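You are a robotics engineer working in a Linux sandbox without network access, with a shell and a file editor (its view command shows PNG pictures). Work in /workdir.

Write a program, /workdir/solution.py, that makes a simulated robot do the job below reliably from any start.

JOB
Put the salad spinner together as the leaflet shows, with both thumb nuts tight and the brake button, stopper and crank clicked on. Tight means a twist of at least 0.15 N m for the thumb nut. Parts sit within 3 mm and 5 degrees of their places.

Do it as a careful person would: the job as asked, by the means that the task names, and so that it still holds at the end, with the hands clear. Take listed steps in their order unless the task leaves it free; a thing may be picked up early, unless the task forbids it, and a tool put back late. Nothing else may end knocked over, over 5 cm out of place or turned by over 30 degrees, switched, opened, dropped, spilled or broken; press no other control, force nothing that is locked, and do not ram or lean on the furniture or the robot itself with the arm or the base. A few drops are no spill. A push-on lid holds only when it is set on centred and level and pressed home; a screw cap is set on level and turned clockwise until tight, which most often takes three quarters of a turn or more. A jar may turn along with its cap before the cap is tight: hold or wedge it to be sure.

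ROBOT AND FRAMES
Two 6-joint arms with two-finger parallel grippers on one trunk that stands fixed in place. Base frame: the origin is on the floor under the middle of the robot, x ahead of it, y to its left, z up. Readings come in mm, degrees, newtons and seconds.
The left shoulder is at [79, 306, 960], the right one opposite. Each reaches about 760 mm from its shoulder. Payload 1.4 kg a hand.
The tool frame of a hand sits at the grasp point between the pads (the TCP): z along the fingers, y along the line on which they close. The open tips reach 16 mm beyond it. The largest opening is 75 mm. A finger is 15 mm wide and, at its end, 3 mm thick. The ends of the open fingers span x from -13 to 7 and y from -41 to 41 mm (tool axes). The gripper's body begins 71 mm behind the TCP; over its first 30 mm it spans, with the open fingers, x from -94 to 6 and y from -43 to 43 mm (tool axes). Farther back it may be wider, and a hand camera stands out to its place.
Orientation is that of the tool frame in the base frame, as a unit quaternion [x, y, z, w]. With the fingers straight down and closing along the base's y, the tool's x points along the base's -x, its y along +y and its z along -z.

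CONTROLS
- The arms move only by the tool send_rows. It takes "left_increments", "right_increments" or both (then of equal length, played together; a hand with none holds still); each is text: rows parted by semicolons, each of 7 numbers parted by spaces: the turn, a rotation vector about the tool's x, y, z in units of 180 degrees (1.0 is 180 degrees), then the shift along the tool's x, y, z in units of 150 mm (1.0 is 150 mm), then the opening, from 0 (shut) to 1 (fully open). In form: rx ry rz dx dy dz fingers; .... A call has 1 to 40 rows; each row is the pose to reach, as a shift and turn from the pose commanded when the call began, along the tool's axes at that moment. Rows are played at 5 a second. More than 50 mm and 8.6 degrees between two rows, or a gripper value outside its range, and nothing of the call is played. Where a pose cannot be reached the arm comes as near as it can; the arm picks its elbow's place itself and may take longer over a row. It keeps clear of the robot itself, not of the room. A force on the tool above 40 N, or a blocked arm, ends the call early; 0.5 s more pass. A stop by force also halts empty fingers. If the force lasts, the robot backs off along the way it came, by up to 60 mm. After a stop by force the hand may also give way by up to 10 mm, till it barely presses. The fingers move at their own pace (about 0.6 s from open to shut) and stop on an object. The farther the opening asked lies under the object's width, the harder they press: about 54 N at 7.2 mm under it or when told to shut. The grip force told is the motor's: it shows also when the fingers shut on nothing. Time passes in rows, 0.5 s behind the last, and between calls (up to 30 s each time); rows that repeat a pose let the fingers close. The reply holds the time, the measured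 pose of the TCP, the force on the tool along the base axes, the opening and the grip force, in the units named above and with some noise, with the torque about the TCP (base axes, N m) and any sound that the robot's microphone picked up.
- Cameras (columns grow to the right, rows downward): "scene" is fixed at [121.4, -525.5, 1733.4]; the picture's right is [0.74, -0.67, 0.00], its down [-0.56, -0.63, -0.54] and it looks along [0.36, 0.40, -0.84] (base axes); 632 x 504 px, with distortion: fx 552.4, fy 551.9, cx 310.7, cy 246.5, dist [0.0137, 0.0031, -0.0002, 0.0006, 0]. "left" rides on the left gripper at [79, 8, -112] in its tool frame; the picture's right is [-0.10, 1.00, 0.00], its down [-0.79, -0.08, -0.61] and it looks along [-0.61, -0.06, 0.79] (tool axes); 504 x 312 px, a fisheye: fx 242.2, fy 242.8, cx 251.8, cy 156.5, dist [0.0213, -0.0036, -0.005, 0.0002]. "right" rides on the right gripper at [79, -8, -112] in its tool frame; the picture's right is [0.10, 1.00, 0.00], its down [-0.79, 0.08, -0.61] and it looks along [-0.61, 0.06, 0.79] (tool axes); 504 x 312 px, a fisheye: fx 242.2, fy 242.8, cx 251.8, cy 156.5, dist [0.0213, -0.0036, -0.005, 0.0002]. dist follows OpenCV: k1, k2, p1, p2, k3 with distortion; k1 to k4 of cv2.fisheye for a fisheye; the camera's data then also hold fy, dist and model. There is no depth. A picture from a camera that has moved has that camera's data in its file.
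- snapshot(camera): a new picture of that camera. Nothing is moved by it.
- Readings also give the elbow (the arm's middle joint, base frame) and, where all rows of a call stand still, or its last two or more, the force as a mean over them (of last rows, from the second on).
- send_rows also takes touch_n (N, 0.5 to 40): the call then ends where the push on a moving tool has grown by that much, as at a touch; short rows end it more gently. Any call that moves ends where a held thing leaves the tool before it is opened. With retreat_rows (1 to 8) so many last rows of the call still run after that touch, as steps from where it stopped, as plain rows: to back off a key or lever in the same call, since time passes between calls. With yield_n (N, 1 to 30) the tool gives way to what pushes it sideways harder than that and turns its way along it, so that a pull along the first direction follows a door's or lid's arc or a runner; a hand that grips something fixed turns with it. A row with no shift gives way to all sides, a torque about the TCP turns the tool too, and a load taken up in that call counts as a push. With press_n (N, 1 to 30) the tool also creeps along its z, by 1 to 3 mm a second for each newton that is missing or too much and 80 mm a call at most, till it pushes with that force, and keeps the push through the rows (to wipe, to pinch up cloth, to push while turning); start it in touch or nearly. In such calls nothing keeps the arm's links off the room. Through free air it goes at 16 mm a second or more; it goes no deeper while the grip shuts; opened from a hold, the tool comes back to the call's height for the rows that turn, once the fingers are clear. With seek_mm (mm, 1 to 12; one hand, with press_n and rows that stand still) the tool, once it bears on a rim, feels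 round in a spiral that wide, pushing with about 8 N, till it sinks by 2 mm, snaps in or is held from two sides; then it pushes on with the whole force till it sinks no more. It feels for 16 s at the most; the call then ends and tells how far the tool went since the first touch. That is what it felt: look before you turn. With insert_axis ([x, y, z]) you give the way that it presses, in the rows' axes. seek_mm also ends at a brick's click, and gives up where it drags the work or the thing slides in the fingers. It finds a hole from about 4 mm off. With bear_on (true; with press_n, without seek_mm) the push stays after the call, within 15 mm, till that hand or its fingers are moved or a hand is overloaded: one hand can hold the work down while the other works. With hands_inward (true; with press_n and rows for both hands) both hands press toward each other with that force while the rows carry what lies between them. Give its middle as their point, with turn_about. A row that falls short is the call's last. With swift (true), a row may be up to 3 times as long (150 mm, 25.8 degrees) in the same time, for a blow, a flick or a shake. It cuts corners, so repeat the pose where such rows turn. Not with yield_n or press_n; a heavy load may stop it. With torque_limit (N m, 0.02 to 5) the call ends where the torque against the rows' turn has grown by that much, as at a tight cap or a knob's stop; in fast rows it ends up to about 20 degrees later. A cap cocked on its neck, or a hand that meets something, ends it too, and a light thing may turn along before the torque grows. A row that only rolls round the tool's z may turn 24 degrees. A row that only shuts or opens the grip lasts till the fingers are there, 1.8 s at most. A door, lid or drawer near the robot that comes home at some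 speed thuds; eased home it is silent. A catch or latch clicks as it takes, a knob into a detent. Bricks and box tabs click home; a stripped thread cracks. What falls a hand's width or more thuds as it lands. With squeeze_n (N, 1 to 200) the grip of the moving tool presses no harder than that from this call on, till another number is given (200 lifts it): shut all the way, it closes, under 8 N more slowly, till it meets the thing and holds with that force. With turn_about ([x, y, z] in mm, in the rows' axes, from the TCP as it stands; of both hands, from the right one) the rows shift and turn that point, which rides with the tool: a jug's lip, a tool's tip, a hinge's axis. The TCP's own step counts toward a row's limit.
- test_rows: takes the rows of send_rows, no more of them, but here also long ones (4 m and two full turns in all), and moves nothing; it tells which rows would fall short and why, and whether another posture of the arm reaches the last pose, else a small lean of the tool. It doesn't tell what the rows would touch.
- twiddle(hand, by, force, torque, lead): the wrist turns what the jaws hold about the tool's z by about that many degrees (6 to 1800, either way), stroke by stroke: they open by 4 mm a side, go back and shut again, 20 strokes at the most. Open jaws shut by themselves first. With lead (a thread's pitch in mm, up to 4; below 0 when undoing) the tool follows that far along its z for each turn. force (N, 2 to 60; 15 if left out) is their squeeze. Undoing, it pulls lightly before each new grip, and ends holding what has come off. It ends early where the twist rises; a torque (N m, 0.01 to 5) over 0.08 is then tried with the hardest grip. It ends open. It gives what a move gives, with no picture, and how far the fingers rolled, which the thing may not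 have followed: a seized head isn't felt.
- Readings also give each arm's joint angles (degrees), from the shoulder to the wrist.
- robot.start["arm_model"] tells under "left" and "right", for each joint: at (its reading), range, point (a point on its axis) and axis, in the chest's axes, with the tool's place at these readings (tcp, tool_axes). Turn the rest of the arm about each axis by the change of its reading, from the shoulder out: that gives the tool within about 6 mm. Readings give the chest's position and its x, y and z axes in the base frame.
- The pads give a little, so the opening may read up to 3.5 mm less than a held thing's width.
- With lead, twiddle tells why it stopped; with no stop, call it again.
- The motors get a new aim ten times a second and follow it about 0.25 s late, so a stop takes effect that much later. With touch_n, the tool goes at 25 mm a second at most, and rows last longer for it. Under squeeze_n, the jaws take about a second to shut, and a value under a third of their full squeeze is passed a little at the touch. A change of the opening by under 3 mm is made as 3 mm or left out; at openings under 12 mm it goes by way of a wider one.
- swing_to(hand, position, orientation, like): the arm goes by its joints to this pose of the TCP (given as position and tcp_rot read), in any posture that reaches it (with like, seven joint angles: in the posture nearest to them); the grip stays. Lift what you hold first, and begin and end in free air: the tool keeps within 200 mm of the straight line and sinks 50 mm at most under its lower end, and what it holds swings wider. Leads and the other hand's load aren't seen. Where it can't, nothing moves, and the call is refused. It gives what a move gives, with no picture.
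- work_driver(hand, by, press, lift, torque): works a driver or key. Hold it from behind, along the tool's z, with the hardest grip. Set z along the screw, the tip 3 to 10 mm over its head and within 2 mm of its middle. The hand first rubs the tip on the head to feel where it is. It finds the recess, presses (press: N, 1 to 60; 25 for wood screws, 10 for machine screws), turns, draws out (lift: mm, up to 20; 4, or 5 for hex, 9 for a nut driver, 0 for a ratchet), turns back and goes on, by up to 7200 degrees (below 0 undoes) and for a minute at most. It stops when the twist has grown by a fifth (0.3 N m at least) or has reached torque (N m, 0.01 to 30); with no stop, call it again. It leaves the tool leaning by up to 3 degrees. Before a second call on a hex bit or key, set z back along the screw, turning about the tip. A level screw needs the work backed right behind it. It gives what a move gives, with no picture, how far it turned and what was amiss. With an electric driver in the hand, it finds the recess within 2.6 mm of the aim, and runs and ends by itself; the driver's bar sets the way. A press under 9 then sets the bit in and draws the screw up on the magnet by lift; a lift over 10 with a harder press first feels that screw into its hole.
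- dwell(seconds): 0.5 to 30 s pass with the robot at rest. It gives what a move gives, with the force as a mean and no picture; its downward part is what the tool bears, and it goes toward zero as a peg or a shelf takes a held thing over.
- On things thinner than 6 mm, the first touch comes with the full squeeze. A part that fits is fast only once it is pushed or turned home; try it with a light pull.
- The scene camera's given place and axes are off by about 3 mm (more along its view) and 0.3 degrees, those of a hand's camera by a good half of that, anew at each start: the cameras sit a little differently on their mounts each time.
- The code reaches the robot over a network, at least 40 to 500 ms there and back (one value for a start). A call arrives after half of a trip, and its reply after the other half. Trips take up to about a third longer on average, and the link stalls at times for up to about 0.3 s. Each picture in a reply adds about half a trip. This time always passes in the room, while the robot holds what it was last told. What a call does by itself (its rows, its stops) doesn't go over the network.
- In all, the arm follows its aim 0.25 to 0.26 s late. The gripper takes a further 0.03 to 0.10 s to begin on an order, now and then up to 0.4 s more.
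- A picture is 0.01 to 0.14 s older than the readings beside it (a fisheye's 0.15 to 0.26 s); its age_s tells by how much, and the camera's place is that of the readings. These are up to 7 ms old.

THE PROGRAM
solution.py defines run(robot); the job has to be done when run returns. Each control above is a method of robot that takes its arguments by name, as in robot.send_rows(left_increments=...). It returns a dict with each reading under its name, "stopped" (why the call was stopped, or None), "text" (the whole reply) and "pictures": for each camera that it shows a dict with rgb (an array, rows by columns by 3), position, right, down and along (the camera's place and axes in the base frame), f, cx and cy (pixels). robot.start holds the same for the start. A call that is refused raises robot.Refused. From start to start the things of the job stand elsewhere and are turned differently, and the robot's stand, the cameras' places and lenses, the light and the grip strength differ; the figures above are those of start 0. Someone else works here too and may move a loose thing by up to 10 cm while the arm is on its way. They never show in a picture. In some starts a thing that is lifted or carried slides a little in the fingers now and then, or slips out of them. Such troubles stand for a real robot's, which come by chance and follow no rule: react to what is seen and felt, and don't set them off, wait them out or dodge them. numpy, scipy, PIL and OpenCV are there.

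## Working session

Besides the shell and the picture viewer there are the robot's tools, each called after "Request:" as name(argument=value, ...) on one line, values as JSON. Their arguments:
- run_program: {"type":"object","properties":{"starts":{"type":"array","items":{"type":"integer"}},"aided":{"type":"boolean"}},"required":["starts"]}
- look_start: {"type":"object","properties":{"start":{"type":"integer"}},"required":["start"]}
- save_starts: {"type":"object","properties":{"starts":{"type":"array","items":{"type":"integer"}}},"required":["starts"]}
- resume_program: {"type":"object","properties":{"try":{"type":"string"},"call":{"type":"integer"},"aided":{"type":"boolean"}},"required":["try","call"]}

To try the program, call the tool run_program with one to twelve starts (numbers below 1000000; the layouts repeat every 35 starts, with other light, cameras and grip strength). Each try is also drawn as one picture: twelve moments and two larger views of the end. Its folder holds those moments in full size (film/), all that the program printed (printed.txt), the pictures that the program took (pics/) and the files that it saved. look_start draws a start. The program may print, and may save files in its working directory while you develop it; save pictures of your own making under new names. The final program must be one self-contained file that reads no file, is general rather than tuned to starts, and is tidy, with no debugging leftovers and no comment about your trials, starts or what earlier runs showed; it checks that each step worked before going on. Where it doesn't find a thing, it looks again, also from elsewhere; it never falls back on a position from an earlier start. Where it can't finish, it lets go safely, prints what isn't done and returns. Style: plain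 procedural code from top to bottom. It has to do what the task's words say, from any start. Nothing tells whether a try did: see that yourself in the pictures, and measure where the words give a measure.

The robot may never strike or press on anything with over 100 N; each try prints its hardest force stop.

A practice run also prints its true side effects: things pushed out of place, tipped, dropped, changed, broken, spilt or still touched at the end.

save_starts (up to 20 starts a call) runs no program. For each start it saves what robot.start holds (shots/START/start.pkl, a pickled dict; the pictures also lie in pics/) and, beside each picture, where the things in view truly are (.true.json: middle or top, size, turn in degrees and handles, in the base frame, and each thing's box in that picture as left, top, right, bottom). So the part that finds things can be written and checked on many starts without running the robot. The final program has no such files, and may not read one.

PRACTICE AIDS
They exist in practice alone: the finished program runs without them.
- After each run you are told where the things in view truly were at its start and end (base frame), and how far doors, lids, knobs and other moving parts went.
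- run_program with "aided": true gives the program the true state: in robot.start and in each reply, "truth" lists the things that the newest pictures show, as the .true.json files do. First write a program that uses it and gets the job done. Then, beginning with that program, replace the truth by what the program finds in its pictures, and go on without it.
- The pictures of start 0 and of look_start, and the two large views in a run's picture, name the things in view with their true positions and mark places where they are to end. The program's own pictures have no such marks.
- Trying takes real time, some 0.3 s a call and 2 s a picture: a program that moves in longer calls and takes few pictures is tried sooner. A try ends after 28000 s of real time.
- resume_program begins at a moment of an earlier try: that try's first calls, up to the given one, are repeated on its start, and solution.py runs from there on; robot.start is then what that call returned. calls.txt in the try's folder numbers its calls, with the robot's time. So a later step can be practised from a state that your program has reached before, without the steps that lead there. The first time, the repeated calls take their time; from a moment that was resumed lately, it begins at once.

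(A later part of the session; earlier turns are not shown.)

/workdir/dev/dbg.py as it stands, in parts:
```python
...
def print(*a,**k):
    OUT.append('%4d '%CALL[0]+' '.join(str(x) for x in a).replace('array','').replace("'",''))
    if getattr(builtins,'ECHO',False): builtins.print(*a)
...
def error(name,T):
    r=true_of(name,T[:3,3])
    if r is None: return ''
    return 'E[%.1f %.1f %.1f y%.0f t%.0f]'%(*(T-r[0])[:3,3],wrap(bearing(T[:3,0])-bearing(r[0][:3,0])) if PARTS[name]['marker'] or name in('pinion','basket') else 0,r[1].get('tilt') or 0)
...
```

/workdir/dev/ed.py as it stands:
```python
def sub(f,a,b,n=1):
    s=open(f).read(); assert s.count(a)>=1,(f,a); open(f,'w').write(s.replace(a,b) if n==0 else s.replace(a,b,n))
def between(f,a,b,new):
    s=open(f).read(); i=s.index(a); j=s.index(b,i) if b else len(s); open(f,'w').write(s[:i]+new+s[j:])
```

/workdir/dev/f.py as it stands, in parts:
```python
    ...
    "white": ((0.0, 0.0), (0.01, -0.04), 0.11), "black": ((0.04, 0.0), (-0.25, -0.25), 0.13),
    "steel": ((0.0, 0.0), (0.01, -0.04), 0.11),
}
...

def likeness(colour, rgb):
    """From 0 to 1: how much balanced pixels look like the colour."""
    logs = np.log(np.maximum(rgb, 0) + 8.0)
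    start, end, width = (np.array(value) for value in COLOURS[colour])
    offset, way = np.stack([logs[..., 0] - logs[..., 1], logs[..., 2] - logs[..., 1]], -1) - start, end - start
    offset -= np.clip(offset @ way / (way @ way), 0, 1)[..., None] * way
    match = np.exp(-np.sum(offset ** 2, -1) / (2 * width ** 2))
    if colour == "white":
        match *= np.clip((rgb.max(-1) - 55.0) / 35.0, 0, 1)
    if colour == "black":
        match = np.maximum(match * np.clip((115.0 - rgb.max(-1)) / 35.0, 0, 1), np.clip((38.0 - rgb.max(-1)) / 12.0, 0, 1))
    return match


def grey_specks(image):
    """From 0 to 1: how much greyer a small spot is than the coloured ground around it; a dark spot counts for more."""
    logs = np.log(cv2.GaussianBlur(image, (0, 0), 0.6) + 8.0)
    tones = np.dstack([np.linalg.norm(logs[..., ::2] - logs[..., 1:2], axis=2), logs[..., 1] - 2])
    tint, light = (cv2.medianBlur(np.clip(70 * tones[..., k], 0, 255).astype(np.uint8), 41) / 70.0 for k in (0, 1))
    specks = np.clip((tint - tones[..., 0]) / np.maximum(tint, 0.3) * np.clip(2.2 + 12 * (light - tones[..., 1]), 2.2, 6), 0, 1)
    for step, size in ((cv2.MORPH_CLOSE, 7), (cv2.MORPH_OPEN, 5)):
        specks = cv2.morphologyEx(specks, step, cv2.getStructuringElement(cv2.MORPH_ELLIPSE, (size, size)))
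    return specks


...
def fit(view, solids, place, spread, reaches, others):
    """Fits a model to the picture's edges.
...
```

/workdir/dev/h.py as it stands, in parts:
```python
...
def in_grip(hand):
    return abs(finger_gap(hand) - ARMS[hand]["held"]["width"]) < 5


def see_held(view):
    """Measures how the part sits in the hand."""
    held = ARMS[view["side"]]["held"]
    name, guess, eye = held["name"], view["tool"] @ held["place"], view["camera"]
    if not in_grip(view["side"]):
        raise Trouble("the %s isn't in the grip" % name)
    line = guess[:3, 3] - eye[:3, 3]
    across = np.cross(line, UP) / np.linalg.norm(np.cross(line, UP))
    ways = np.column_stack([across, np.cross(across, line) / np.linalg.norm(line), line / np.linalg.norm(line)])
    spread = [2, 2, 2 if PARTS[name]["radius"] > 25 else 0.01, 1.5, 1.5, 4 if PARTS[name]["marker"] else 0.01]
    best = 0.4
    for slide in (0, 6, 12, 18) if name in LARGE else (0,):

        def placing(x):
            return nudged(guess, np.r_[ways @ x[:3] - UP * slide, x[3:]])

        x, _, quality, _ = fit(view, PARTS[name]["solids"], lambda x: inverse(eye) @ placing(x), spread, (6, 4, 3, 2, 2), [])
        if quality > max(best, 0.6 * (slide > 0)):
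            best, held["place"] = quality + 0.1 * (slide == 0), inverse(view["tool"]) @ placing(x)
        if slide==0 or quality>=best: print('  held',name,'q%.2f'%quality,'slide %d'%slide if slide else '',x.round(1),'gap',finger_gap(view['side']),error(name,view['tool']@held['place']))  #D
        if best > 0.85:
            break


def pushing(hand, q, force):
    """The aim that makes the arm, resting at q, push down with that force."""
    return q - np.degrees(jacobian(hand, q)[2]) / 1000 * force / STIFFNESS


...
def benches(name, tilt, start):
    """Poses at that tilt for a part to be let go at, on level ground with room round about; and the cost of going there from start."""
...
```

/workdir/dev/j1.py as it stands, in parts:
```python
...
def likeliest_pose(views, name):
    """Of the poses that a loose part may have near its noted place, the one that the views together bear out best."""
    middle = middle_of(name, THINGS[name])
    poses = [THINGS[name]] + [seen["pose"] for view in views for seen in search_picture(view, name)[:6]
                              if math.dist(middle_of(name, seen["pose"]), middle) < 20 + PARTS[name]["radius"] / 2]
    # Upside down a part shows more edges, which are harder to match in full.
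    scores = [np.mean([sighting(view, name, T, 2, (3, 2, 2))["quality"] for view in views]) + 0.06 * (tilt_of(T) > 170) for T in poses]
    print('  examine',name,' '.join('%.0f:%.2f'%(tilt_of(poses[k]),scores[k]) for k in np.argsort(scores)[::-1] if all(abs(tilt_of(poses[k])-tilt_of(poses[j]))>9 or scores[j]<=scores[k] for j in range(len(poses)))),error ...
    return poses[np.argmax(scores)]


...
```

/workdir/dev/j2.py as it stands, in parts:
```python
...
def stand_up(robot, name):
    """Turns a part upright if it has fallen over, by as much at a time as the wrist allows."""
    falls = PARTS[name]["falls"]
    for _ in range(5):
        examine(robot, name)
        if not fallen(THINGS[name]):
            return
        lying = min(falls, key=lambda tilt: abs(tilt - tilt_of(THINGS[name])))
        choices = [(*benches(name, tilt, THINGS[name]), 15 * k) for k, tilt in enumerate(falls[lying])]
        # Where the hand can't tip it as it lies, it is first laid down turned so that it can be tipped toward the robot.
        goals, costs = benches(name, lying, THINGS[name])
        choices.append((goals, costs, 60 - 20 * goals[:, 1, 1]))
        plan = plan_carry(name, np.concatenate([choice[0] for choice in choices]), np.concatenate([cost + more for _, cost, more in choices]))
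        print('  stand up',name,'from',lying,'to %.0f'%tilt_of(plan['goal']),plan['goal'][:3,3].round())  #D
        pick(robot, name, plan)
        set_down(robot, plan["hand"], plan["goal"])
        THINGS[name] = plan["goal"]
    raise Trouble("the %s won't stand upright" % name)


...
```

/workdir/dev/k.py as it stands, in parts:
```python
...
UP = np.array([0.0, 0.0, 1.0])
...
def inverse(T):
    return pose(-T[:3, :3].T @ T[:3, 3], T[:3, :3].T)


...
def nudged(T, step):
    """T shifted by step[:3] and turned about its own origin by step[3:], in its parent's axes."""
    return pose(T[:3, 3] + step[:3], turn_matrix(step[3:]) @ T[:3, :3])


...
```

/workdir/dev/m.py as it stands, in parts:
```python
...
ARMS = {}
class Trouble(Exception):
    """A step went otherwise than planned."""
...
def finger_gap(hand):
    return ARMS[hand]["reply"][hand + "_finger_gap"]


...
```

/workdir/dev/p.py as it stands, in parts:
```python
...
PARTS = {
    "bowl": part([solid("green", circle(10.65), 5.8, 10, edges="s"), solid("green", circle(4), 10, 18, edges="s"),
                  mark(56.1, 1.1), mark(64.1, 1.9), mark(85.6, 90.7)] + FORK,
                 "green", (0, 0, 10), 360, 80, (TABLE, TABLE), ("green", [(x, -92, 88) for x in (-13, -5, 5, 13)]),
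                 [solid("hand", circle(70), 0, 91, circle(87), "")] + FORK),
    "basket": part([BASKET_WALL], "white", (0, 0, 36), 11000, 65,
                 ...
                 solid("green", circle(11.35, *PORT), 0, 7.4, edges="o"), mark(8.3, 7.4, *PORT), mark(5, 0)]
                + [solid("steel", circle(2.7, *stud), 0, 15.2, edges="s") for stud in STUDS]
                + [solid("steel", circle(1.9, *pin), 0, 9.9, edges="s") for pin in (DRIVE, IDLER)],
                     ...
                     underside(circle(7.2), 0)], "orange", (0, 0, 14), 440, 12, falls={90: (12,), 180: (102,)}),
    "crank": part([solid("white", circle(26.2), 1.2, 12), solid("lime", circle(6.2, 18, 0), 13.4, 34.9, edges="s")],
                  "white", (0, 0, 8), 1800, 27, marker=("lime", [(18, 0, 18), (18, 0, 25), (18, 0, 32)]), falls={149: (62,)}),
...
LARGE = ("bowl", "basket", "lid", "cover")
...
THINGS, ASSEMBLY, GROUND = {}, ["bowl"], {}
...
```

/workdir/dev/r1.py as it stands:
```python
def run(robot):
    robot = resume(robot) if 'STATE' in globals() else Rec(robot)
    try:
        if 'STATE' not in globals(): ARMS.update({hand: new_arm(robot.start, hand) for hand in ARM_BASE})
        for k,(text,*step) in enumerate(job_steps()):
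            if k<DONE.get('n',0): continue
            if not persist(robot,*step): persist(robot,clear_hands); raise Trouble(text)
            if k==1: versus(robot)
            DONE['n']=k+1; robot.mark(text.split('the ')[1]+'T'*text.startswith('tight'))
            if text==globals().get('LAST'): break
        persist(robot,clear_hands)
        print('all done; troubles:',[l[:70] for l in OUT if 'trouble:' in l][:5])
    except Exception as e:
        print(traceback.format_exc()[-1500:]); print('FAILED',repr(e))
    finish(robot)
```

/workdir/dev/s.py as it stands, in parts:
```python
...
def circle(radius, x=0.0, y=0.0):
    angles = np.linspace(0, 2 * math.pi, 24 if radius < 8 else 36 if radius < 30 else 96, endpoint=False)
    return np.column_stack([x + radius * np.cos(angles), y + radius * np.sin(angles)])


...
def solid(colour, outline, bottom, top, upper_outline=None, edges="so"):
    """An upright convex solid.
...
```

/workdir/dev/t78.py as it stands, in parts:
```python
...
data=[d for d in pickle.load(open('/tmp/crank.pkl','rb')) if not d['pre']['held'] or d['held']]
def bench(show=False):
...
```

View /tmp/a.png

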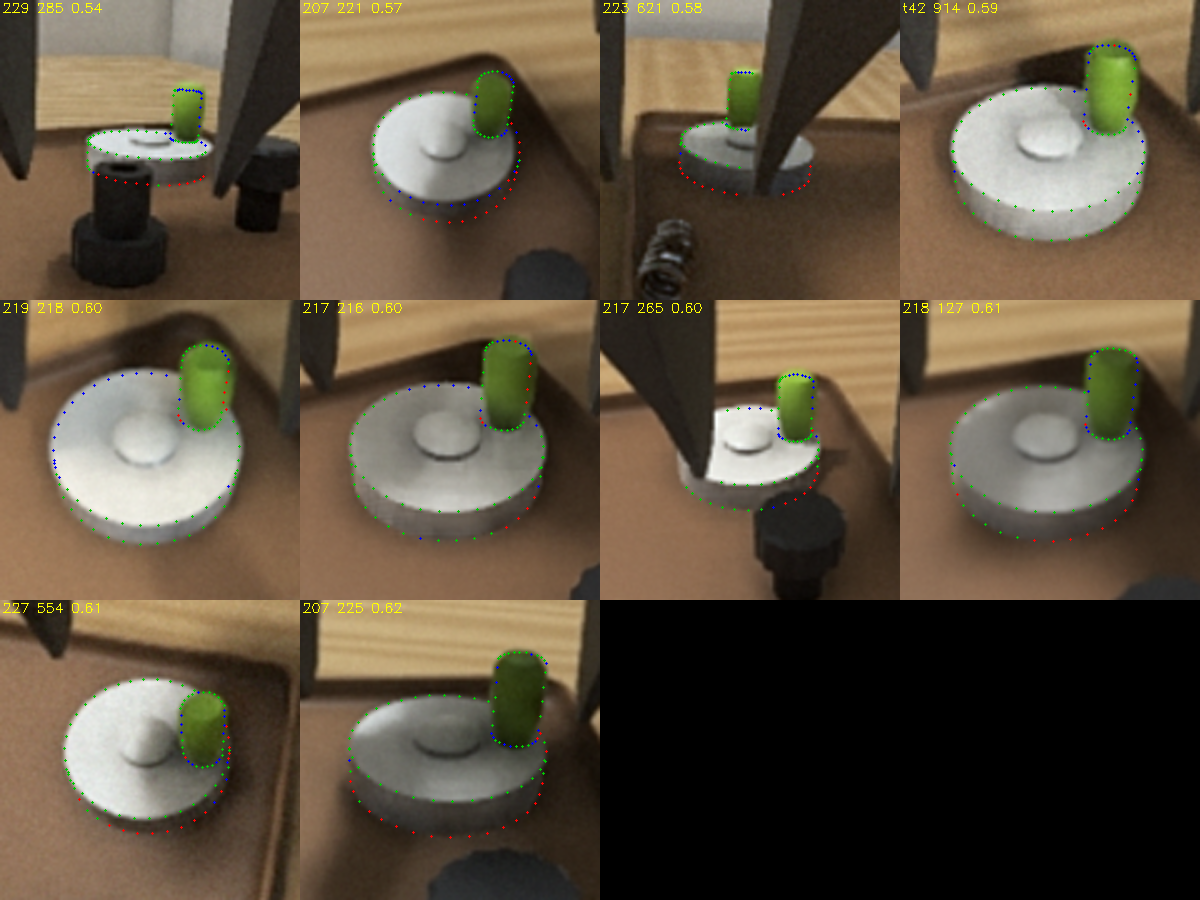

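```bash
cd /workdir/dev; sed -n 1,60p s.py; cat > t79.py <<'E'
from t78 import *
import t78, sol
data[:]=data[::2]
def model(r=6.2,z0=13.4,z1=34.9,x=18,rt=None,R=26.2,w0=1.2,w1=12):
    PARTS['crank']['solids']=[solid("white", circle(R), w0, w1), solid("lime", circle(r, x, 0), z0, z1, circle(rt or r,x,0), edges="s")]
for k in [{},dict(r=6.6),dict(r=6.6,z1=34),dict(r=6.4,z1=33.5),dict(r=6.4,z1=34,z0=14),dict(r=6.4,z1=34,z0=12.6),dict(r=6.0,rt=6.8,z1=34),dict(r=6.8,rt=6.0,z1=34.5),dict(r=6.4,z1=34,x=18.5),dict(r=6.4,z1=34,x=17.5)]:
    model(**k); print(k,end=' '); bench()
E
python3 t79.py
```

```text
# ---------------------------------------------------------------- solid models

def circle(radius, x=0.0, y=0.0):
    angles = np.linspace(0, 2 * math.pi, 24 if radius < 8 else 36 if radius < 30 else 96, endpoint=False)
    return np.column_stack([x + radius * np.cos(angles), y + radius * np.sin(angles)])


def rounded_box(x0, x1, y0, y1, near=0.0, far=None):
    """A rectangle's outline, with the corners at x0 rounded by near and those at x1 by far."""
    far = near if far is None else far
    points = []
    for k, (x, y, radius) in enumerate([(x1, y1, far), (x0, y1, near), (x0, y0, near), (x1, y0, far)]):
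        middle = np.array([x - radius * (1 if k in (0, 3) else -1), y - radius * (1 if k < 2 else -1)])
        for angle in np.radians(90 * k + np.linspace(0, 90, 7 if radius else 1)):
            points.append(middle + radius * np.array([math.cos(angle), math.sin(angle)]))
    return np.array(points)


def solid(colour, outline, bottom, top, upper_outline=None, edges="so"):
    """An upright convex solid.

    Edges to fit: s its silhouette, t that without its foot, o the rim of its top, m a mere mark at its top;
    k if they are key to the thing's turn.
    """
    upper_outline = outline if upper_outline is None else upper_outline
    n = len(outline)
    low, high = np.c_[outline, np.full(n, bottom)], np.c_[upper_outline, np.full(n, top)]
    normals = np.vstack([np.cross(np.roll(low, -1, 0) - low, high - low), UP, -UP])
    normals /= np.linalg.norm(normals, axis=1, keepdims=True)
    offsets = np.r_[np.sum(normals[:n] * low, 1), top, -bottom]
    index = np.arange(n)
    starts, ends = np.vstack([high, low, low]), np.vstack([np.roll(high, -1, 0), np.roll(low, -1, 0), high])
    faces = np.vstack([np.c_[index, np.full(n, n)], np.c_[index, np.full(n, n + 1)], np.c_[index, np.roll(index, 1)]])
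    counts = np.maximum(1, np.round(np.linalg.norm(ends - starts, axis=1) / 4.0)).astype(int)
    counts[n:2 * n] *= "t" not in edges
    edge = np.repeat(np.arange(3 * n), counts)
    share = np.concatenate([(np.arange(count) + 0.5) / count for count in counts])
    return {"colour": colour, "edges": edges, "normals": normals, "offsets": offsets,
            "corners": np.vstack([low, high]), "middle": high.mean(0) - UP * min(1.0, (top - bottom) / 2),
            "points": starts[edge] + (ends - starts)[edge] * share[:, None], "along": (ends - starts)[edge],
            "faces": faces[edge], "on_rim": edge < n}


def moved(piece, T):
    """A solid taken to the pose T."""
    normals = piece["normals"] @ T[:3, :3].T
    return dict(piece, normals=normals, offsets=piece["offsets"] + normals @ T[:3, 3], along=piece["along"] @ T[:3, :3].T,
                **{key: apply(T, piece[key]) for key in ("corners", "middle", "points")})


def screen(corners):
    """A convex piece of the gripper, which only hides things."""
    planes = ConvexHull(corners).equations
    return {"colour": "hand", "edges": "", "normals": planes[:, :3], "offsets": -planes[:, 3],
            "corners": np.array(corners, float)}


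def finger_solids(side):
{} free [0.   0.62 0.72 0.77] held [0.5  0.52 0.6  0.65] err [2.31 4.24 6.73]
{'r': 6.6} free [0.   0.63 0.72 0.77] held [0.55 0.57 0.63 0.69] err [2.23 4.22 6.72]
{'r': 6.6, 'z1': 34} free [0.   0.6  0.71 0.77] held [0.5  0.54 0.6  0.64] err [2.25 4.21 6.81]
{'r': 6.4, 'z1': 33.5} free [0.   0.58 0.66 0.72] held [0.48 0.5  0.58 0.62] err [2.36 4.21 6.81]
{'r': 6.4, 'z1': 34, 'z0': 14} free [0.   0.59 0.67 0.74] held [0.47 0.5  0.59 0.63] err [2.3  4.34 6.88]
{'r': 6.4, 'z1': 34, 'z0': 12.6} free [0.   0.59 0.7  0.75] held [0.5  0.55 0.62 0.65] err [2.36 4.34 6.86]
{'r': 6.0, 'rt': 6.8, 'z1': 34} free [0.   0.62 0.74 0.79] held [0.52 0.55 0.59 0.67] err [2.23 4.33 6.74]
{'r': 6.8, 'rt': 6.0, 'z1': 34.5} free [0.   0.58 0.69 0.74] held [0.49 0.54 0.59 0.63] err [2.28 4.28 6.82]
{'r': 6.4, 'z1': 34, 'x': 18.5} free [0.   0.58 0.69 0.76] held [0.47 0.48 0.58 0.62] err [2.28 4.29 6.76]
{'r': 6.4, 'z1': 34, 'x': 17.5} free [0.   0.58 0.67 0.72] held [0.48 0.53 0.61 0.65] err [2.39 4.25 6.84]
```

```bash
cd /workdir/dev; cat > t79.py <<'E'
from t78 import *
import t78, sol
data[:]=data[::2]
def model(r=6.2,z0=13.4,z1=34.9,x=18,rt=None,R=26.2,w0=1.2,w1=12):
    PARTS['crank']['solids']=[solid("white", circle(R), w0, w1), solid("lime", circle(r, x, 0), z0, z1, circle(rt or r,x,0), edges="s")]
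for k in [dict(r=6.0,rt=7.0,z1=34.7),dict(r=6.2,rt=7.0,z1=34.7,z0=12.8),dict(r=5.8,rt=7.0,z1=34.7,z0=12.6),dict(r=6.0,rt=6.8,z1=35.2,z0=12.8),dict(r=5.8,rt=7.3,z1=34.4,z0=12.8)]:
    model(**k); print(k,end=' '); bench()
model(r=6.0,rt=7.0,z1=34.7,z0=12.8)
src=open('f.py').read(); a=src.index('def likeness'); b=src.index('def grey_specks')
for lo,w in ((55,35),(40,30),(30,25),(20,25)):
    exec(src[a:b].replace('55.0) / 35.0','%d) / %d'%(lo,w)),sol.__dict__); print(lo,w,end=' '); bench()
E
python3 t79.py
```

```text
{'r': 6.0, 'rt': 7.0, 'z1': 34.7} free [0.   0.62 0.74 0.81] held [0.55 0.59 0.62 0.68] err [2.26 4.21 6.68]
{'r': 6.2, 'rt': 7.0, 'z1': 34.7, 'z0': 12.8} free [0.   0.65 0.71 0.78] held [0.53 0.54 0.65 0.7 ] err [2.29 4.2  6.68]
{'r': 5.8, 'rt': 7.0, 'z1': 34.7, 'z0': 12.6} free [0.   0.66 0.74 0.8 ] held [0.56 0.6  0.66 0.71] err [2.23 4.18 6.68]
{'r': 6.0, 'rt': 6.8, 'z1': 35.2, 'z0': 12.8} free [0.   0.66 0.73 0.78] held [0.53 0.56 0.63 0.7 ] err [2.24 4.22 6.67]
{'r': 5.8, 'rt': 7.3, 'z1': 34.4, 'z0': 12.8} free [0.   0.65 0.75 0.8 ] held [0.56 0.61 0.66 0.71] err [2.25 4.26 6.72]
55 35 free [0.   0.65 0.74 0.8 ] held [0.52 0.58 0.64 0.7 ] err [2.25 4.23 6.69]
40 30 free [0.   0.69 0.76 0.82] held [0.53 0.59 0.64 0.71] err [2.26 4.16 6.69]
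30 25 free [0.   0.69 0.76 0.82] held [0.53 0.58 0.64 0.71] err [2.26 4.13 6.68]
20 25 free [0.   0.68 0.76 0.82] held [0.52 0.58 0.64 0.71] err [2.26 4.14 6.68]
```

```bash
cd /workdir/dev; cat > t79.py <<'E'
from t78 import *
for c in ('white','steel'):
    PARTS['crank']['solids']=[solid(c, circle(26.2), 1.2, 12), solid("lime", circle(5.8, 18, 0), 12.7, 34.6, circle(7.1,18,0), edges="s")]
    print(c,end=' '); bench()
E
python3 t79.py; cat ed.py
```

```text
white free [0.   0.65 0.74 0.8 ] held [0.48 0.6  0.67 0.72] err [ 2.35  4.26 11.48]
steel free [0.   0.69 0.77 0.83] held [0.52 0.61 0.67 0.72] err [ 2.3   4.23 11.43]
def sub(f,a,b,n=1):
    s=open(f).read(); assert s.count(a)>=1,(f,a); open(f,'w').write(s.replace(a,b) if n==0 else s.replace(a,b,n))
def between(f,a,b,new):
    s=open(f).read(); i=s.index(a); j=s.index(b,i) if b else len(s); open(f,'w').write(s[:i]+new+s[j:])
```

```bash
cd /workdir/dev; python3 - <<'E'
from ed import *
sub('f.py','"steel": ((0.0','"grey": ((0.0')
sub('p.py','solid("steel"','solid("grey"',0)
sub('p.py','''[solid("white", circle(26.2), 1.2, 12), solid("lime", circle(6.2, 18, 0), 13.4, 34.9, edges="s")]''','''[solid("grey", circle(26.2), 1.2, 12), solid("lime", circle(5.8, 18, 0), 12.7, 34.6, circle(7.1, 18, 0), "s")]''')
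between('h.py','def see_held','def pushing','''def see_held(view):
    """Measures how the part sits in the hand. A large one may have slid down in it."""
    held = ARMS[view["side"]]["held"]
    name, guess, eye = held["name"], view["tool"] @ held["place"], view["camera"]
    if not in_grip(view["side"]):
        raise Trouble("the %s isn't in the grip" % name)
    line = guess[:3, 3] - eye[:3, 3]
    across = np.cross(line, UP) / np.linalg.norm(np.cross(line, UP))
    ways = np.column_stack([across, np.cross(across, line) / np.linalg.norm(line), line / np.linalg.norm(line)])
    spread = [2, 2, 2 if PARTS[name]["radius"] > 25 else 0.01, 1.5, 1.5, 4 if PARTS[name]["marker"] else 0.01]

    def placing(x, slide):
        return nudged(guess, np.r_[ways @ x[:3] - UP * slide, x[3:]])

    best = 0.4
    for slide in (0, 6, 12, 18) if name in LARGE else (0,):
        x, _, quality, _ = fit(view, PARTS[name]["solids"], lambda x: inverse(eye) @ placing(x, slide), spread, (6, 4, 3, 2, 2), [])
        if quality > max(best, 0.6 * (slide > 0)):
            best, held["place"] = quality + 0.1 * (slide == 0), inverse(view["tool"]) @ placing(x, slide)
        if slide==0 or quality>=best: print('  held',name,'q%.2f'%quality,'slide %d'%slide if slide else '',x.round(1),'gap',finger_gap(view['side']),error(name,view['tool']@held['place']))  #D
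        if best > 0.85:
            break


''')
sub('j2.py','''        # Where the hand can't tip it as it lies, it is first laid down turned so that it can be tipped toward the robot.
        goals, costs = benches(name, lying, THINGS[name])
        choices.append((goals, costs, 60 - 20 * goals[:, 1, 1]))
''','''        # Where the hand can't tip it as it lies, it is first laid down elsewhere, turned to be tipped toward the robot.
        goals, costs = benches(name, lying, THINGS[name])
        near = np.linalg.norm((goals - THINGS[name])[:, :2, 3], axis=1) < 70
        choices.append((goals, costs, 60 - 20 * goals[:, 1, 1] + 30 * near))
''')
sub('j1.py','''    return poses[np.argmax(scores)]
''','''    if max(scores) < 0.35:
        del THINGS[name]
        raise Trouble("the %s isn't where it seemed to be" % name)
    return poses[np.argmax(scores)]
''')
E
grep -n steel *.py | grep -v "^t[0-9]" | grep -v "^f_old\|^lib\|^e[0-9]" | head; ./mk.sh r1.py
```

```text
(no output)
```

Request:
run_program(starts=[232,233,234,235,236,237,238,239,240,241,242,243], aided=true)

```text
start 232: the program ran to its end; ended at 2118 s after 893 calls; force stops 0; side effects: none; picture: runs/045_start232/film.png
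truly, at the start (base frame, mm): spinner bowl middle [533.0, -6.0, 790.0], turned 102.0 degrees; spinner basket middle [614.0, 335.0, 792.0], turned -91.0 degrees; spinner lid middle [581.0, -288.0, 758.0], turned -88.0 degrees; yellow pinion middle [488.0, 372.0, 755.0], turned -91.0 degrees; blue idler gear middle [487.0, 302.0, 755.0], turned -91.0 degrees; white drive gear middle [486.0, 217.0, 766.0], turned -91.0 degrees; gear cover middle [612.0, 193.0, 753.0], turned -91.0 degrees; brake spring middle [409.0, -213.0, 753.0], turned 66.0 degrees; thumb nut middle [570.0, -435.0, 758.0], turned -88.0 degrees; thumb nut middle [512.0, -437.0, 758.0], turned -88.0 degrees; crank wheel middle [643.0, -432.0, 761.0], turned -88.0 degrees; brake button middle [455.0, -344.0, 754.0], turned -88.0 degrees; rinse stopper middle [457.0, -401.0, 754.0], turned -88.0 degrees; second spinner tray middle [555.0, -335.0, 747.0], turned -88.0 degrees; first spinner tray middle [567.0, 276.0, 748.0], turned -91.0 degrees
truly, at the end (base frame, mm): spinner bowl middle [458.0, -64.0, 790.0], turned -168.0 degrees; spinner basket middle [458.0, -70.0, 798.0], turned -166.0 degrees; spinner lid middle [456.0, -64.0, 838.0], turned -169.0 degrees; yellow pinion middle [458.0, -70.0, 839.0], turned -106.0 degrees; blue idler gear middle [436.0, -75.0, 839.0], turned -80.0 degrees; white drive gear middle [404.0, -80.0, 850.0], turned -115.0 degrees; gear cover middle [431.0, -75.0, 843.0], turned -169.0 degrees; thumb nut middle [478.0, -113.0, 853.0], turned -71.0 degrees; thumb nut middle [461.0, -23.0, 853.0], turned -62.0 degrees; crank wheel middle [404.0, -80.0, 873.0], turned -47.0 degrees; brake button middle [511.0, -60.0, 854.0], turned -47.0 degrees; rinse stopper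 middle [412.0, -22.0, 845.0], turned -18.0 degrees; second spinner tray middle [554.0, -335.0, 747.0], turned -88.0 degrees; first spinner tray middle [567.0, 276.0, 748.0], turned -91.0 degrees
 893 all done; troubles: [ 267 trouble: the cover isnt where it was]

start 233: the program ran to its end; ended at 2192 s after 929 calls; force stops 0; side effects: none; picture: runs/045_start233/film.png
truly, at the start (base frame, mm): spinner bowl middle [471.0, -5.0, 790.0], turned -84.0 degrees; spinner basket middle [516.0, 315.0, 792.0], turned -89.0 degrees; spinner lid middle [511.0, -268.0, 758.0], turned -98.0 degrees; yellow pinion middle [389.0, 347.0, 755.0], turned -89.0 degrees; blue idler gear middle [390.0, 277.0, 755.0], turned -89.0 degrees; white drive gear middle [392.0, 192.0, 766.0], turned -89.0 degrees; gear cover middle [519.0, 173.0, 753.0], turned -89.0 degrees; brake spring middle [515.0, -124.0, 753.0], turned 5.0 degrees; thumb nut middle [475.0, -410.0, 758.0], turned -98.0 degrees; thumb nut middle [418.0, -402.0, 758.0], turned -98.0 degrees; crank wheel middle [548.0, -420.0, 761.0], turned -98.0 degrees; brake button middle [377.0, -301.0, 754.0], turned -98.0 degrees; rinse stopper middle [370.0, -357.0, 754.0], turned -98.0 degrees; second spinner tray middle [477.0, -310.0, 747.0], turned -98.0 degrees; first spinner tray middle [471.0, 254.0, 748.0], turned -89.0 degrees
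truly, at the end (base frame, mm): spinner bowl middle [377.0, -9.0, 790.0], turned 1.0 degrees; spinner basket middle [377.0, -3.0, 798.0], turned -120.0 degrees; spinner lid middle [378.0, -9.0, 838.0], turned 1.0 degrees; white drive gear middle [432.0, -1.0, 850.0], turned -118.0 degrees; gear cover middle [404.0, -2.0, 843.0], turned 1.0 degrees; brake spring middle [324.0, -3.0, 847.0], turned 35.0 degrees; thumb nut middle [365.0, 43.0, 853.0], turned -61.0 degrees; thumb nut middle [366.0, -49.0, 853.0], turned -89.0 degrees; crank wheel middle [432.0, -2.0, 873.0], turned -61.0 degrees; brake button middle [324.0, -3.0, 854.0], turned -53.0 degrees; rinse stopper middle [415.0, -58.0, 845.0], turned -82.0 degrees; second spinner tray middle [477.0, -310.0, 747.0], turned -98.0 degrees; first spinner tray middle [471.0, 256.0, 748.0], turned -89.0 degrees
 929 all done; troubles: []

start 234: the program ran to its end; ended at 2015 s after 827 calls; force stops 0; side effects: none; picture: runs/045_start234/film.png
truly, at the start (base frame, mm): spinner bowl middle [406.0, -7.0, 790.0], turned -7.0 degrees; spinner basket middle [475.0, 345.0, 792.0], turned -86.0 degrees; spinner lid middle [521.0, -274.0, 758.0], turned -103.0 degrees; yellow pinion middle [347.0, 372.0, 755.0], turned -86.0 degrees; blue idler gear middle [351.0, 302.0, 755.0], turned -86.0 degrees; white drive gear middle [357.0, 217.0, 766.0], turned -86.0 degrees; gear cover middle [484.0, 203.0, 753.0], turned -86.0 degrees; brake spring middle [303.0, -177.0, 753.0], turned -122.0 degrees; thumb nut middle [474.0, -414.0, 758.0], turned -103.0 degrees; thumb nut middle [417.0, -401.0, 758.0], turned -103.0 degrees; crank wheel middle [545.0, -429.0, 761.0], turned -103.0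 degrees; brake button middle [385.0, -296.0, 754.0], turned -103.0 degrees; rinse stopper middle [373.0, -352.0, 754.0], turned -103.0 degrees; first spinner tray middle [433.0, 282.0, 748.0], turned -86.0 degrees; second spinner tray middle [484.0, -313.0, 747.0], turned -103.0 degrees
truly, at the end (base frame, mm): spinner bowl middle [403.0, -5.0, 790.0], turned -15.0 degrees; spinner basket middle [404.0, 1.0, 798.0], turned -134.0 degrees; spinner lid middle [402.0, -6.0, 838.0], turned -15.0 degrees; white drive gear middle [455.0, -13.0, 850.0], turned -127.0 degrees; gear cover middle [429.0, -5.0, 843.0], turned -15.0 degrees; brake spring middle [351.0, 13.0, 847.0], turned -122.0 degrees; thumb nut middle [403.0, 48.0, 853.0], turned -80.0 degrees; thumb nut middle [380.0, -41.0, 853.0], turned -90.0 degrees; crank wheel middle [455.0, -13.0, 873.0], turned -76.0 degrees; brake button middle [351.0, 14.0, 854.0], turned -73.0 degrees; rinse stopper middle [424.0, -63.0, 845.0], turned -43.0 degrees; first spinner tray middle [433.0, 283.0, 748.0], turned -86.0 degrees; second spinner tray middle [484.0, -313.0, 747.0], turned -103.0 degrees
 827 all done; troubles: []

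start 235: the program ran to its end; ended at 1082 s after 457 calls; force stops 0; side effects: none; picture: runs/045_start235/film.png
truly, at the start (base frame, mm): spinner bowl middle [536.0, -18.0, 790.0], turned -97.0 degrees; spinner basket middle [560.0, 363.0, 792.0], turned -88.0 degrees; spinner lid middle [611.0, -267.0, 758.0], turned -97.0 degrees; yellow pinion middle [433.0, 395.0, 755.0], turned -88.0 degrees; blue idler gear middle [435.0, 325.0, 755.0], turned -88.0 degrees; white drive gear middle [437.0, 240.0, 766.0], turned -88.0 degrees; gear cover middle [564.0, 221.0, 753.0], turned -88.0 degrees; brake spring middle [454.0, -189.0, 753.0], turned -68.0 degrees; thumb nut middle [578.0, -410.0, 758.0], turned -97.0 degrees; thumb nut middle [521.0, -403.0, 758.0], turned -97.0 degrees; crank wheel middle [651.0, -419.0, 761.0], turned -97.0 degrees; brake button middle [478.0, -303.0, 754.0], turned -97.0 degrees; rinse stopper middle [472.0, -359.0, 754.0], turned -97.0 degrees; first spinner tray middle [516.0, 302.0, 748.0], turned -88.0 degrees; second spinner tray middle [578.0, -309.0, 747.0], turned -97.0 degrees
truly, at the end (base frame, mm): spinner bowl middle [439.0, 39.0, 790.0], turned 1.0 degrees; spinner basket middle [438.0, 45.0, 798.0], turned -119.0 degrees; spinner lid middle [438.0, 39.0, 838.0], turned 2.0 degrees; white drive gear middle [492.0, 46.0, 850.0], turned -120.0 degrees; gear cover middle [465.0, 45.0, 843.0], turned 2.0 degrees; brake spring middle [454.0, -189.0, 753.0], turned -68.0 degrees; thumb nut middle [508.0, 127.0, 752.0], turned 72.0 degrees; thumb nut middle [521.0, -403.0, 758.0], turned -97.0 degrees; crank wheel middle [651.0, -419.0, 761.0], turned -97.0 degrees; brake button middle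 [478.0, -303.0, 754.0], turned -97.0 degrees; rinse stopper middle [472.0, -359.0, 754.0], turned -97.0 degrees; first spinner tray middle [516.0, 302.0, 748.0], turned -88.0 degrees; second spinner tray middle [578.0, -309.0, 747.0], turned -97.0 degrees
 457 FAILED Trouble(fit the first nut)

start 236: the program ran to its end; ended at 2724 s after 1112 calls; force stops 0; side effects: none; picture: runs/045_start236/film.png
truly, at the start (base frame, mm): spinner bowl middle [430.0, -146.0, 790.0], turned -87.0 degrees; spinner basket middle [411.0, 236.0, 792.0], turned -88.0 degrees; spinner lid middle [438.0, -375.0, 758.0], turned -84.0 degrees; yellow pinion middle [284.0, 267.0, 755.0], turned -88.0 degrees; blue idler gear middle [286.0, 197.0, 755.0], turned -88.0 degrees; white drive gear middle [290.0, 112.0, 766.0], turned -88.0 degrees; gear cover middle [416.0, 94.0, 753.0], turned -88.0 degrees; brake spring middle [254.0, -222.0, 753.0], turned 33.0 degrees; thumb nut middle [439.0, -522.0, 758.0], turned -84.0 degrees; thumb nut middle [381.0, -529.0, 758.0], turned -84.0 degrees; crank wheel middle [511.0, -514.0, 761.0], turned -84.0 degrees; brake button middle [317.0, -440.0, 754.0], turned -84.0 degrees; rinse stopper middle [323.0, -497.0, 754.0], turned -84.0 degrees; second spinner tray middle [416.0, -424.0, 747.0], turned -84.0 degrees; first spinner tray middle [367.0, 175.0, 748.0], turned -88.0 degrees
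truly, at the end (base frame, mm): spinner bowl middle [317.0, -61.0, 790.0], turned 38.0 degrees; spinner basket middle [313.0, -56.0, 798.0], turned -139.0 degrees; spinner lid middle [318.0, -62.0, 838.0], turned 37.0 degrees; yellow pinion middle [314.0, -56.0, 839.0], turned -79.0 degrees; gear cover middle [335.0, -40.0, 843.0], turned 37.0 degrees; thumb nut middle [332.0, -101.0, 853.0], turned -44.0 degrees; thumb nut middle [277.0, -27.0, 853.0], turned -31.0 degrees; crank wheel middle [357.0, -24.0, 873.0], turned -22.0 degrees; brake button middle [271.0, -89.0, 854.0], turned -2.0 degrees; rinse stopper middle [376.0, -80.0, 845.0], turned -17.0 degrees; second spinner tray middle [415.0, -424.0, 747.0], turned -84.0 degrees; first spinner tray middle [367.0, 175.0, 748.0], turned -88.0 degrees; green napkin middle [571.0, 457.0, 757.0], its own corners [[652.0, 519.0, 741.0], [596.0, 418.0, 741.0], [578.0, 311.0, 741.0], [460.0, 539.0, 741.0]], 40% lying open
1112 all done; troubles: [ 362 trouble: the lid wont go into its place]

start 237: the program ran to its end; ended at 2700 s after 991 calls; force stops 0; side effects: none; picture: runs/045_start237/film.png
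truly, at the start (base frame, mm): spinner bowl middle [580.0, 41.0, 790.0], turned 83.0 degrees; spinner basket middle [572.0, 397.0, 792.0], turned -88.0 degrees; spinner lid middle [601.0, -240.0, 758.0], turned -90.0 degrees; yellow pinion middle [444.0, 427.0, 755.0], turned -88.0 degrees; blue idler gear middle [447.0, 357.0, 755.0], turned -88.0 degrees; white drive gear middle [451.0, 272.0, 766.0], turned -88.0 degrees; gear cover middle [577.0, 255.0, 753.0], turned -88.0 degrees; brake spring middle [450.0, -20.0, 753.0], turned -94.0 degrees; thumb nut middle [586.0, -386.0, 758.0], turned -90.0 degrees; thumb nut middle [528.0, -386.0, 758.0], turned -90.0 degrees; crank wheel middle [659.0, -385.0, 761.0], turned -90.0 degrees; brake button middle [473.0, -292.0, 754.0], turned -90.0 degrees; rinse stopper middle [474.0, -349.0, 754.0], turned -90.0 degrees; first spinner tray middle [528.0, 335.0, 748.0], turned -88.0 degrees; second spinner tray middle [573.0, -286.0, 747.0], turned -90.0 degrees
truly, at the end (base frame, mm): spinner bowl middle [448.0, 102.0, 790.0], turned 13.0 degrees; spinner basket middle [447.0, 108.0, 798.0], turned -110.0 degrees; spinner lid middle [449.0, 102.0, 838.0], turned 13.0 degrees; gear cover middle [473.0, 115.0, 843.0], turned 13.0 degrees; thumb nut middle [426.0, 150.0, 853.0], turned -56.0 degrees; thumb nut middle [446.0, 60.0, 853.0], turned -57.0 degrees; crank wheel middle [500.0, 120.0, 873.0], turned -42.0 degrees; brake button middle [395.0, 96.0, 854.0], turned -25.0 degrees; rinse stopper middle [495.0, 61.0, 845.0], turned -47.0 degrees; first spinner tray middle [528.0, 335.0, 748.0], turned -88.0 degrees; second spinner tray middle [574.0, -286.0, 747.0], turned -89.0 degrees
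 991 all done; troubles: [ 822 trouble: the button isnt where it was,  893 trouble: the stopper isnt where it was]

start 238: the program ran to its end; ended at 2349 s after 923 calls; force stops 0; side effects: none; picture: runs/045_start238/film.png
truly, at the start (base frame, mm): spinner bowl middle [514.0, 54.0, 790.0], turned -89.0 degrees; spinner basket middle [556.0, 369.0, 792.0], turned -90.0 degrees; spinner lid middle [542.0, -197.0, 758.0], turned -83.0 degrees; yellow pinion middle [430.0, 405.0, 755.0], turned -90.0 degrees; blue idler gear middle [430.0, 335.0, 755.0], turned -90.0 degrees; white drive gear middle [429.0, 250.0, 766.0], turned -90.0 degrees; gear cover middle [555.0, 227.0, 753.0], turned -90.0 degrees; brake spring middle [368.0, -60.0, 753.0], turned 108.0 degrees; thumb nut middle [545.0, -343.0, 758.0], turned -83.0 degrees; thumb nut middle [487.0, -351.0, 758.0], turned -83.0 degrees; crank wheel middle [617.0, -334.0, 761.0], turned -83.0 degrees; brake button middle [422.0, -263.0, 754.0], turned -83.0 degrees; rinse stopper middle [429.0, -320.0, 754.0], turned -83.0 degrees; second spinner tray middle [520.0, -246.0, 747.0], turned -83.0 degrees; first spinner tray middle [510.0, 310.0, 748.0], turned -90.0 degrees
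truly, at the end (base frame, mm): spinner bowl middle [435.0, 91.0, 790.0], turned -120.0 degrees; spinner basket middle [439.0, 88.0, 798.0], turned -120.0 degrees; spinner lid middle [433.0, 91.0, 838.0], turned -120.0 degrees; white drive gear middle [412.0, 40.0, 850.0], turned -111.0 degrees; gear cover middle [426.0, 64.0, 843.0], turned -119.0 degrees; brake spring middle [465.0, 134.0, 847.0], turned 140.0 degrees; thumb nut middle [485.0, 75.0, 853.0], turned -62.0 degrees; thumb nut middle [405.0, 121.0, 853.0], turned -50.0 degrees; crank wheel middle [412.0, 40.0, 873.0], turned -58.0 degrees; brake button middle [466.0, 134.0, 854.0], turned -38.0 degrees; rinse stopper middle [372.0, 84.0, 845.0], turned -22.0 degrees; first spinner tray middle [510.0, 310.0, 748.0], turned -90.0 degrees; second spinner tray middle [520.0, -246.0, 747.0], turned -83.0 degrees
 923 all done; troubles: []

start 239: the program ran to its end; ended at 2071 s after 880 calls; force stops 0; side effects: none; picture: runs/045_start239/film.png
truly, at the start (base frame, mm): spinner bowl middle [408.0, -146.0, 790.0], turned 65.0 degrees; spinner basket middle [469.0, 197.0, 792.0], turned -90.0 degrees; spinner lid middle [480.0, -396.0, 758.0], turned -78.0 degrees; yellow pinion middle [343.0, 232.0, 755.0], turned -90.0 degrees; blue idler gear middle [343.0, 162.0, 755.0], turned -90.0 degrees; white drive gear middle [343.0, 77.0, 766.0], turned -90.0 degrees; gear cover middle [469.0, 55.0, 753.0], turned -90.0 degrees; brake spring middle [565.0, -234.0, 753.0], turned -15.0 degrees; thumb nut middle [493.0, -542.0, 758.0], turned -78.0 degrees; thumb nut middle [437.0, -553.0, 758.0], turned -78.0 degrees; crank wheel middle [565.0, -527.0, 761.0], turned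 -78.0 degrees; brake button middle [365.0, -471.0, 754.0], turned -78.0 degrees; rinse stopper middle [376.0, -527.0, 754.0], turned -78.0 degrees; first spinner tray middle [423.0, 137.0, 748.0], turned -90.0 degrees; second spinner tray middle [462.0, -446.0, 747.0], turned -78.0 degrees
truly, at the end (base frame, mm): spinner bowl middle [357.0, -110.0, 790.0], turned 54.0 degrees; spinner basket middle [352.0, -106.0, 798.0], turned -125.0 degrees; spinner lid middle [356.0, -110.0, 838.0], turned 55.0 degrees; gear cover middle [366.0, -84.0, 843.0], turned 55.0 degrees; brake spring middle [320.0, -151.0, 847.0], turned 16.0 degrees; thumb nut middle [307.0, -90.0, 853.0], turned -31.0 degrees; thumb nut middle [382.0, -143.0, 853.0], turned -52.0 degrees; crank wheel middle [382.0, -62.0, 873.0], turned -6.0 degrees; brake button middle [320.0, -151.0, 854.0], turned -7.0 degrees; rinse stopper middle [418.0, -109.0, 845.0], turned 7.0 degrees; second spinner tray middle [461.0, -446.0, 747.0], turned -79.0 degrees; first spinner tray middle [423.0, 137.0, 748.0], turned -90.0 degrees; green napkin middle [621.0, 407.0, 757.0], its own corners [[702.0, 469.0, 741.0], [646.0, 368.0, 741.0], [628.0, 261.0, 741.0], [510.0, 489.0, 741.0]], 40% lying open
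 880 all done; troubles: []

start 240: the program ran to its end; ended at 2438 s after 882 calls; force stops 0; side effects: none; picture: runs/045_start240/film.png
truly, at the start (base frame, mm): spinner bowl middle [372.0, -15.0, 790.0], turned -113.0 degrees; spinner basket middle [489.0, 340.0, 792.0], turned -88.0 degrees; spinner lid middle [504.0, -268.0, 758.0], turned -81.0 degrees; yellow pinion middle [362.0, 370.0, 755.0], turned -88.0 degrees; blue idler gear middle [365.0, 300.0, 755.0], turned -88.0 degrees; white drive gear middle [368.0, 215.0, 766.0], turned -88.0 degrees; gear cover middle [495.0, 198.0, 753.0], turned -88.0 degrees; brake spring middle [551.0, -81.0, 753.0], turned -74.0 degrees; thumb nut middle [510.0, -415.0, 758.0], turned -81.0 degrees; thumb nut middle [453.0, -423.0, 758.0], turned -81.0 degrees; crank wheel middle [583.0, -404.0, 761.0], turned -81.0 degrees; brake button middle [385.0, -337.0, 754.0], turned -81.0 degrees; rinse stopper middle [394.0, -394.0, 754.0], turned -81.0 degrees; first spinner tray middle [446.0, 278.0, 748.0], turned -88.0 degrees; second spinner tray middle [484.0, -317.0, 747.0], turned -81.0 degrees; green napkin middle [621.0, 557.0, 757.0], its own corners [[702.0, 619.0, 741.0], [646.0, 518.0, 741.0], [628.0, 411.0, 741.0], [510.0, 639.0, 741.0]], 40% lying open
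truly, at the end (base frame, mm): spinner bowl middle [367.0, -14.0, 790.0], turned -114.0 degrees; spinner basket middle [373.0, -16.0, 798.0], turned -114.0 degrees; spinner lid middle [367.0, -14.0, 838.0], turned -114.0 degrees; white drive gear middle [350.0, -65.0, 850.0], turned -114.0 degrees; gear cover middle [362.0, -41.0, 843.0], turned -114.0 degrees; brake spring middle [395.0, 33.0, 847.0], turned -65.0 degrees; thumb nut middle [335.0, 14.0, 853.0], turned -41.0 degrees; thumb nut middle [419.0, -24.0, 853.0], turned -55.0 degrees; crank wheel middle [350.0, -65.0, 873.0], turned -54.0 degrees; brake button middle [395.0, 33.0, 854.0], turned -31.0 degrees; rinse stopper middle [306.0, -26.0, 845.0], turned -15.0 degrees; first spinner tray middle [445.0, 278.0, 748.0], turned -88.0 degrees; second spinner tray middle [483.0, -317.0, 747.0], turned -81.0 degrees
 882 all done; troubles: []

start 241: the program ran to its end; ended at 2951 s after 1216 calls; force stops 0; side effects: none; picture: runs/045_start241/film.png
truly, at the start (base frame, mm): spinner bowl middle [598.0, 43.0, 790.0], turned 76.0 degrees; spinner basket middle [583.0, 399.0, 792.0], turned -89.0 degrees; spinner lid middle [597.0, -210.0, 758.0], turned -76.0 degrees; yellow pinion middle [456.0, 432.0, 755.0], turned -89.0 degrees; blue idler gear middle [458.0, 362.0, 755.0], turned -89.0 degrees; white drive gear middle [459.0, 277.0, 766.0], turned -89.0 degrees; gear cover middle [586.0, 257.0, 753.0], turned -89.0 degrees; brake spring middle [422.0, -35.0, 753.0], turned 81.0 degrees; thumb nut middle [617.0, -355.0, 758.0], turned -76.0 degrees; thumb nut middle [561.0, -369.0, 758.0], turned -76.0 degrees; crank wheel middle [688.0, -338.0, 761.0], turned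 -76.0 degrees; brake button middle [485.0, -290.0, 754.0], turned -76.0 degrees; rinse stopper middle [499.0, -346.0, 754.0], turned -76.0 degrees; first spinner tray middle [538.0, 338.0, 748.0], turned -89.0 degrees; second spinner tray middle [581.0, -261.0, 747.0], turned -76.0 degrees
truly, at the end (base frame, mm): spinner bowl middle [509.0, 36.0, 790.0], turned -59.0 degrees; spinner basket middle [513.0, 40.0, 798.0], turned -120.0 degrees; spinner lid middle [507.0, 36.0, 838.0], turned -59.0 degrees; white drive gear middle [540.0, -7.0, 850.0], turned -119.0 degrees; gear cover middle [527.0, 16.0, 843.0], turned -59.0 degrees; brake spring middle [485.0, 85.0, 847.0], turned 66.0 degrees; thumb nut middle [546.0, 73.0, 853.0], turned -60.0 degrees; thumb nut middle [467.0, 26.0, 853.0], turned -57.0 degrees; crank wheel middle [540.0, -7.0, 873.0], turned -57.0 degrees; brake button middle [485.0, 86.0, 854.0], turned -44.0 degrees; rinse stopper middle [483.0, -20.0, 845.0], turned -32.0 degrees; first spinner tray middle [537.0, 339.0, 748.0], turned -89.0 degrees; second spinner tray middle [579.0, -261.0, 747.0], turned -77.0 degrees
1216 all done; troubles: [  84 trouble: the basket wasnt found,  116 trouble: the basket wasnt found,  148 trouble: the basket wasnt found,  180 trouble: the basket wasnt found,  657 trouble: the first nut isnt on its stud]

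start 242: the program ran to its end; ended at 2110 s after 920 calls; force stops 0; side effects: none; picture: runs/045_start242/film.png
truly, at the start (base frame, mm): spinner bowl middle [466.0, -53.0, 790.0], turned 0.0 degrees; spinner basket middle [546.0, 295.0, 792.0], turned -90.0 degrees; spinner lid middle [513.0, -333.0, 758.0], turned -79.0 degrees; yellow pinion middle [420.0, 330.0, 755.0], turned -90.0 degrees; blue idler gear middle [420.0, 260.0, 755.0], turned -90.0 degrees; white drive gear middle [420.0, 175.0, 766.0], turned -90.0 degrees; gear cover middle [546.0, 153.0, 753.0], turned -90.0 degrees; brake spring middle [434.0, -194.0, 753.0], turned -1.0 degrees; thumb nut middle [525.0, -479.0, 758.0], turned -79.0 degrees; thumb nut middle [468.0, -490.0, 758.0], turned -79.0 degrees; crank wheel middle [597.0, -465.0, 761.0], turned -79.0 degrees; brake button middle [397.0, -407.0, 754.0], turned -79.0 degrees; rinse stopper middle [408.0, -463.0, 754.0], turned -79.0 degrees; first spinner tray middle [500.0, 235.0, 748.0], turned -90.0 degrees; second spinner tray middle [494.0, -383.0, 747.0], turned -79.0 degrees
truly, at the end (base frame, mm): spinner bowl middle [409.0, -7.0, 790.0], turned 16.0 degrees; spinner basket middle [408.0, -1.0, 798.0], turned -105.0 degrees; spinner lid middle [409.0, -7.0, 838.0], turned 16.0 degrees; white drive gear middle [460.0, 13.0, 850.0], turned -105.0 degrees; gear cover middle [434.0, 6.0, 843.0], turned 16.0 degrees; brake spring middle [356.0, -15.0, 847.0], turned 31.0 degrees; thumb nut middle [408.0, -49.0, 853.0], turned -45.0 degrees; thumb nut middle [384.0, 40.0, 853.0], turned -27.0 degrees; crank wheel middle [460.0, 13.0, 873.0], turned -42.0 degrees; brake button middle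 [356.0, -16.0, 854.0], turned -25.0 degrees; rinse stopper middle [457.0, -45.0, 845.0], turned -19.0 degrees; second spinner tray middle [494.0, -383.0, 747.0], turned -79.0 degrees; first spinner tray middle [500.0, 235.0, 748.0], turned -90.0 degrees
 920 all done; troubles: []

start 243: the program ran to its end; ended at 2026 s after 892 calls; force stops 0; side effects: none; picture: runs/045_start243/film.png
truly, at the start (base frame, mm): spinner bowl middle [386.0, -60.0, 790.0], turned -95.0 degrees; spinner basket middle [461.0, 267.0, 792.0], turned -91.0 degrees; spinner lid middle [448.0, -284.0, 758.0], turned -85.0 degrees; yellow pinion middle [335.0, 304.0, 755.0], turned -91.0 degrees; blue idler gear middle [334.0, 234.0, 755.0], turned -91.0 degrees; white drive gear middle [332.0, 149.0, 766.0], turned -91.0 degrees; gear cover middle [458.0, 125.0, 753.0], turned -91.0 degrees; brake spring middle [257.0, -209.0, 753.0], turned -109.0 degrees; thumb nut middle [445.0, -431.0, 758.0], turned -85.0 degrees; thumb nut middle [387.0, -436.0, 758.0], turned -85.0 degrees; crank wheel middle [518.0, -425.0, 761.0], turned -85.0 degrees; brake button middle [325.0, -345.0, 754.0], turned -85.0 degrees; rinse stopper middle [330.0, -402.0, 754.0], turned -85.0 degrees; second spinner tray middle [425.0, -332.0, 747.0], turned -85.0 degrees; first spinner tray middle [414.0, 207.0, 748.0], turned -91.0 degrees
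truly, at the end (base frame, mm): spinner bowl middle [327.0, -28.0, 790.0], turned -36.0 degrees; spinner basket middle [331.0, -24.0, 798.0], turned -156.0 degrees; spinner lid middle [327.0, -30.0, 838.0], turned -36.0 degrees; white drive gear middle [374.0, -56.0, 850.0], turned -89.0 degrees; gear cover middle [352.0, -41.0, 843.0], turned -36.0 degrees; brake spring middle [287.0, 6.0, 847.0], turned 5.0 degrees; thumb nut middle [348.0, 20.0, 853.0], turned -40.0 degrees; thumb nut middle [294.0, -55.0, 853.0], turned -40.0 degrees; crank wheel middle [374.0, -56.0, 873.0], turned -34.0 degrees; brake button middle [287.0, 7.0, 854.0], turned -61.0 degrees; rinse stopper middle [327.0, -91.0, 845.0], turned -16.0 degrees; second spinner tray middle [424.0, -332.0, 747.0], turned -85.0 degrees; first spinner tray middle [413.0, 207.0, 748.0], turned -91.0 degrees; green napkin middle [571.0, 507.0, 757.0], its own corners [[652.0, 569.0, 741.0], [596.0, 468.0, 741.0], [578.0, 361.0, 741.0], [460.0, 589.0, 741.0]], 40% lying open
 892 all done; troubles: []
```

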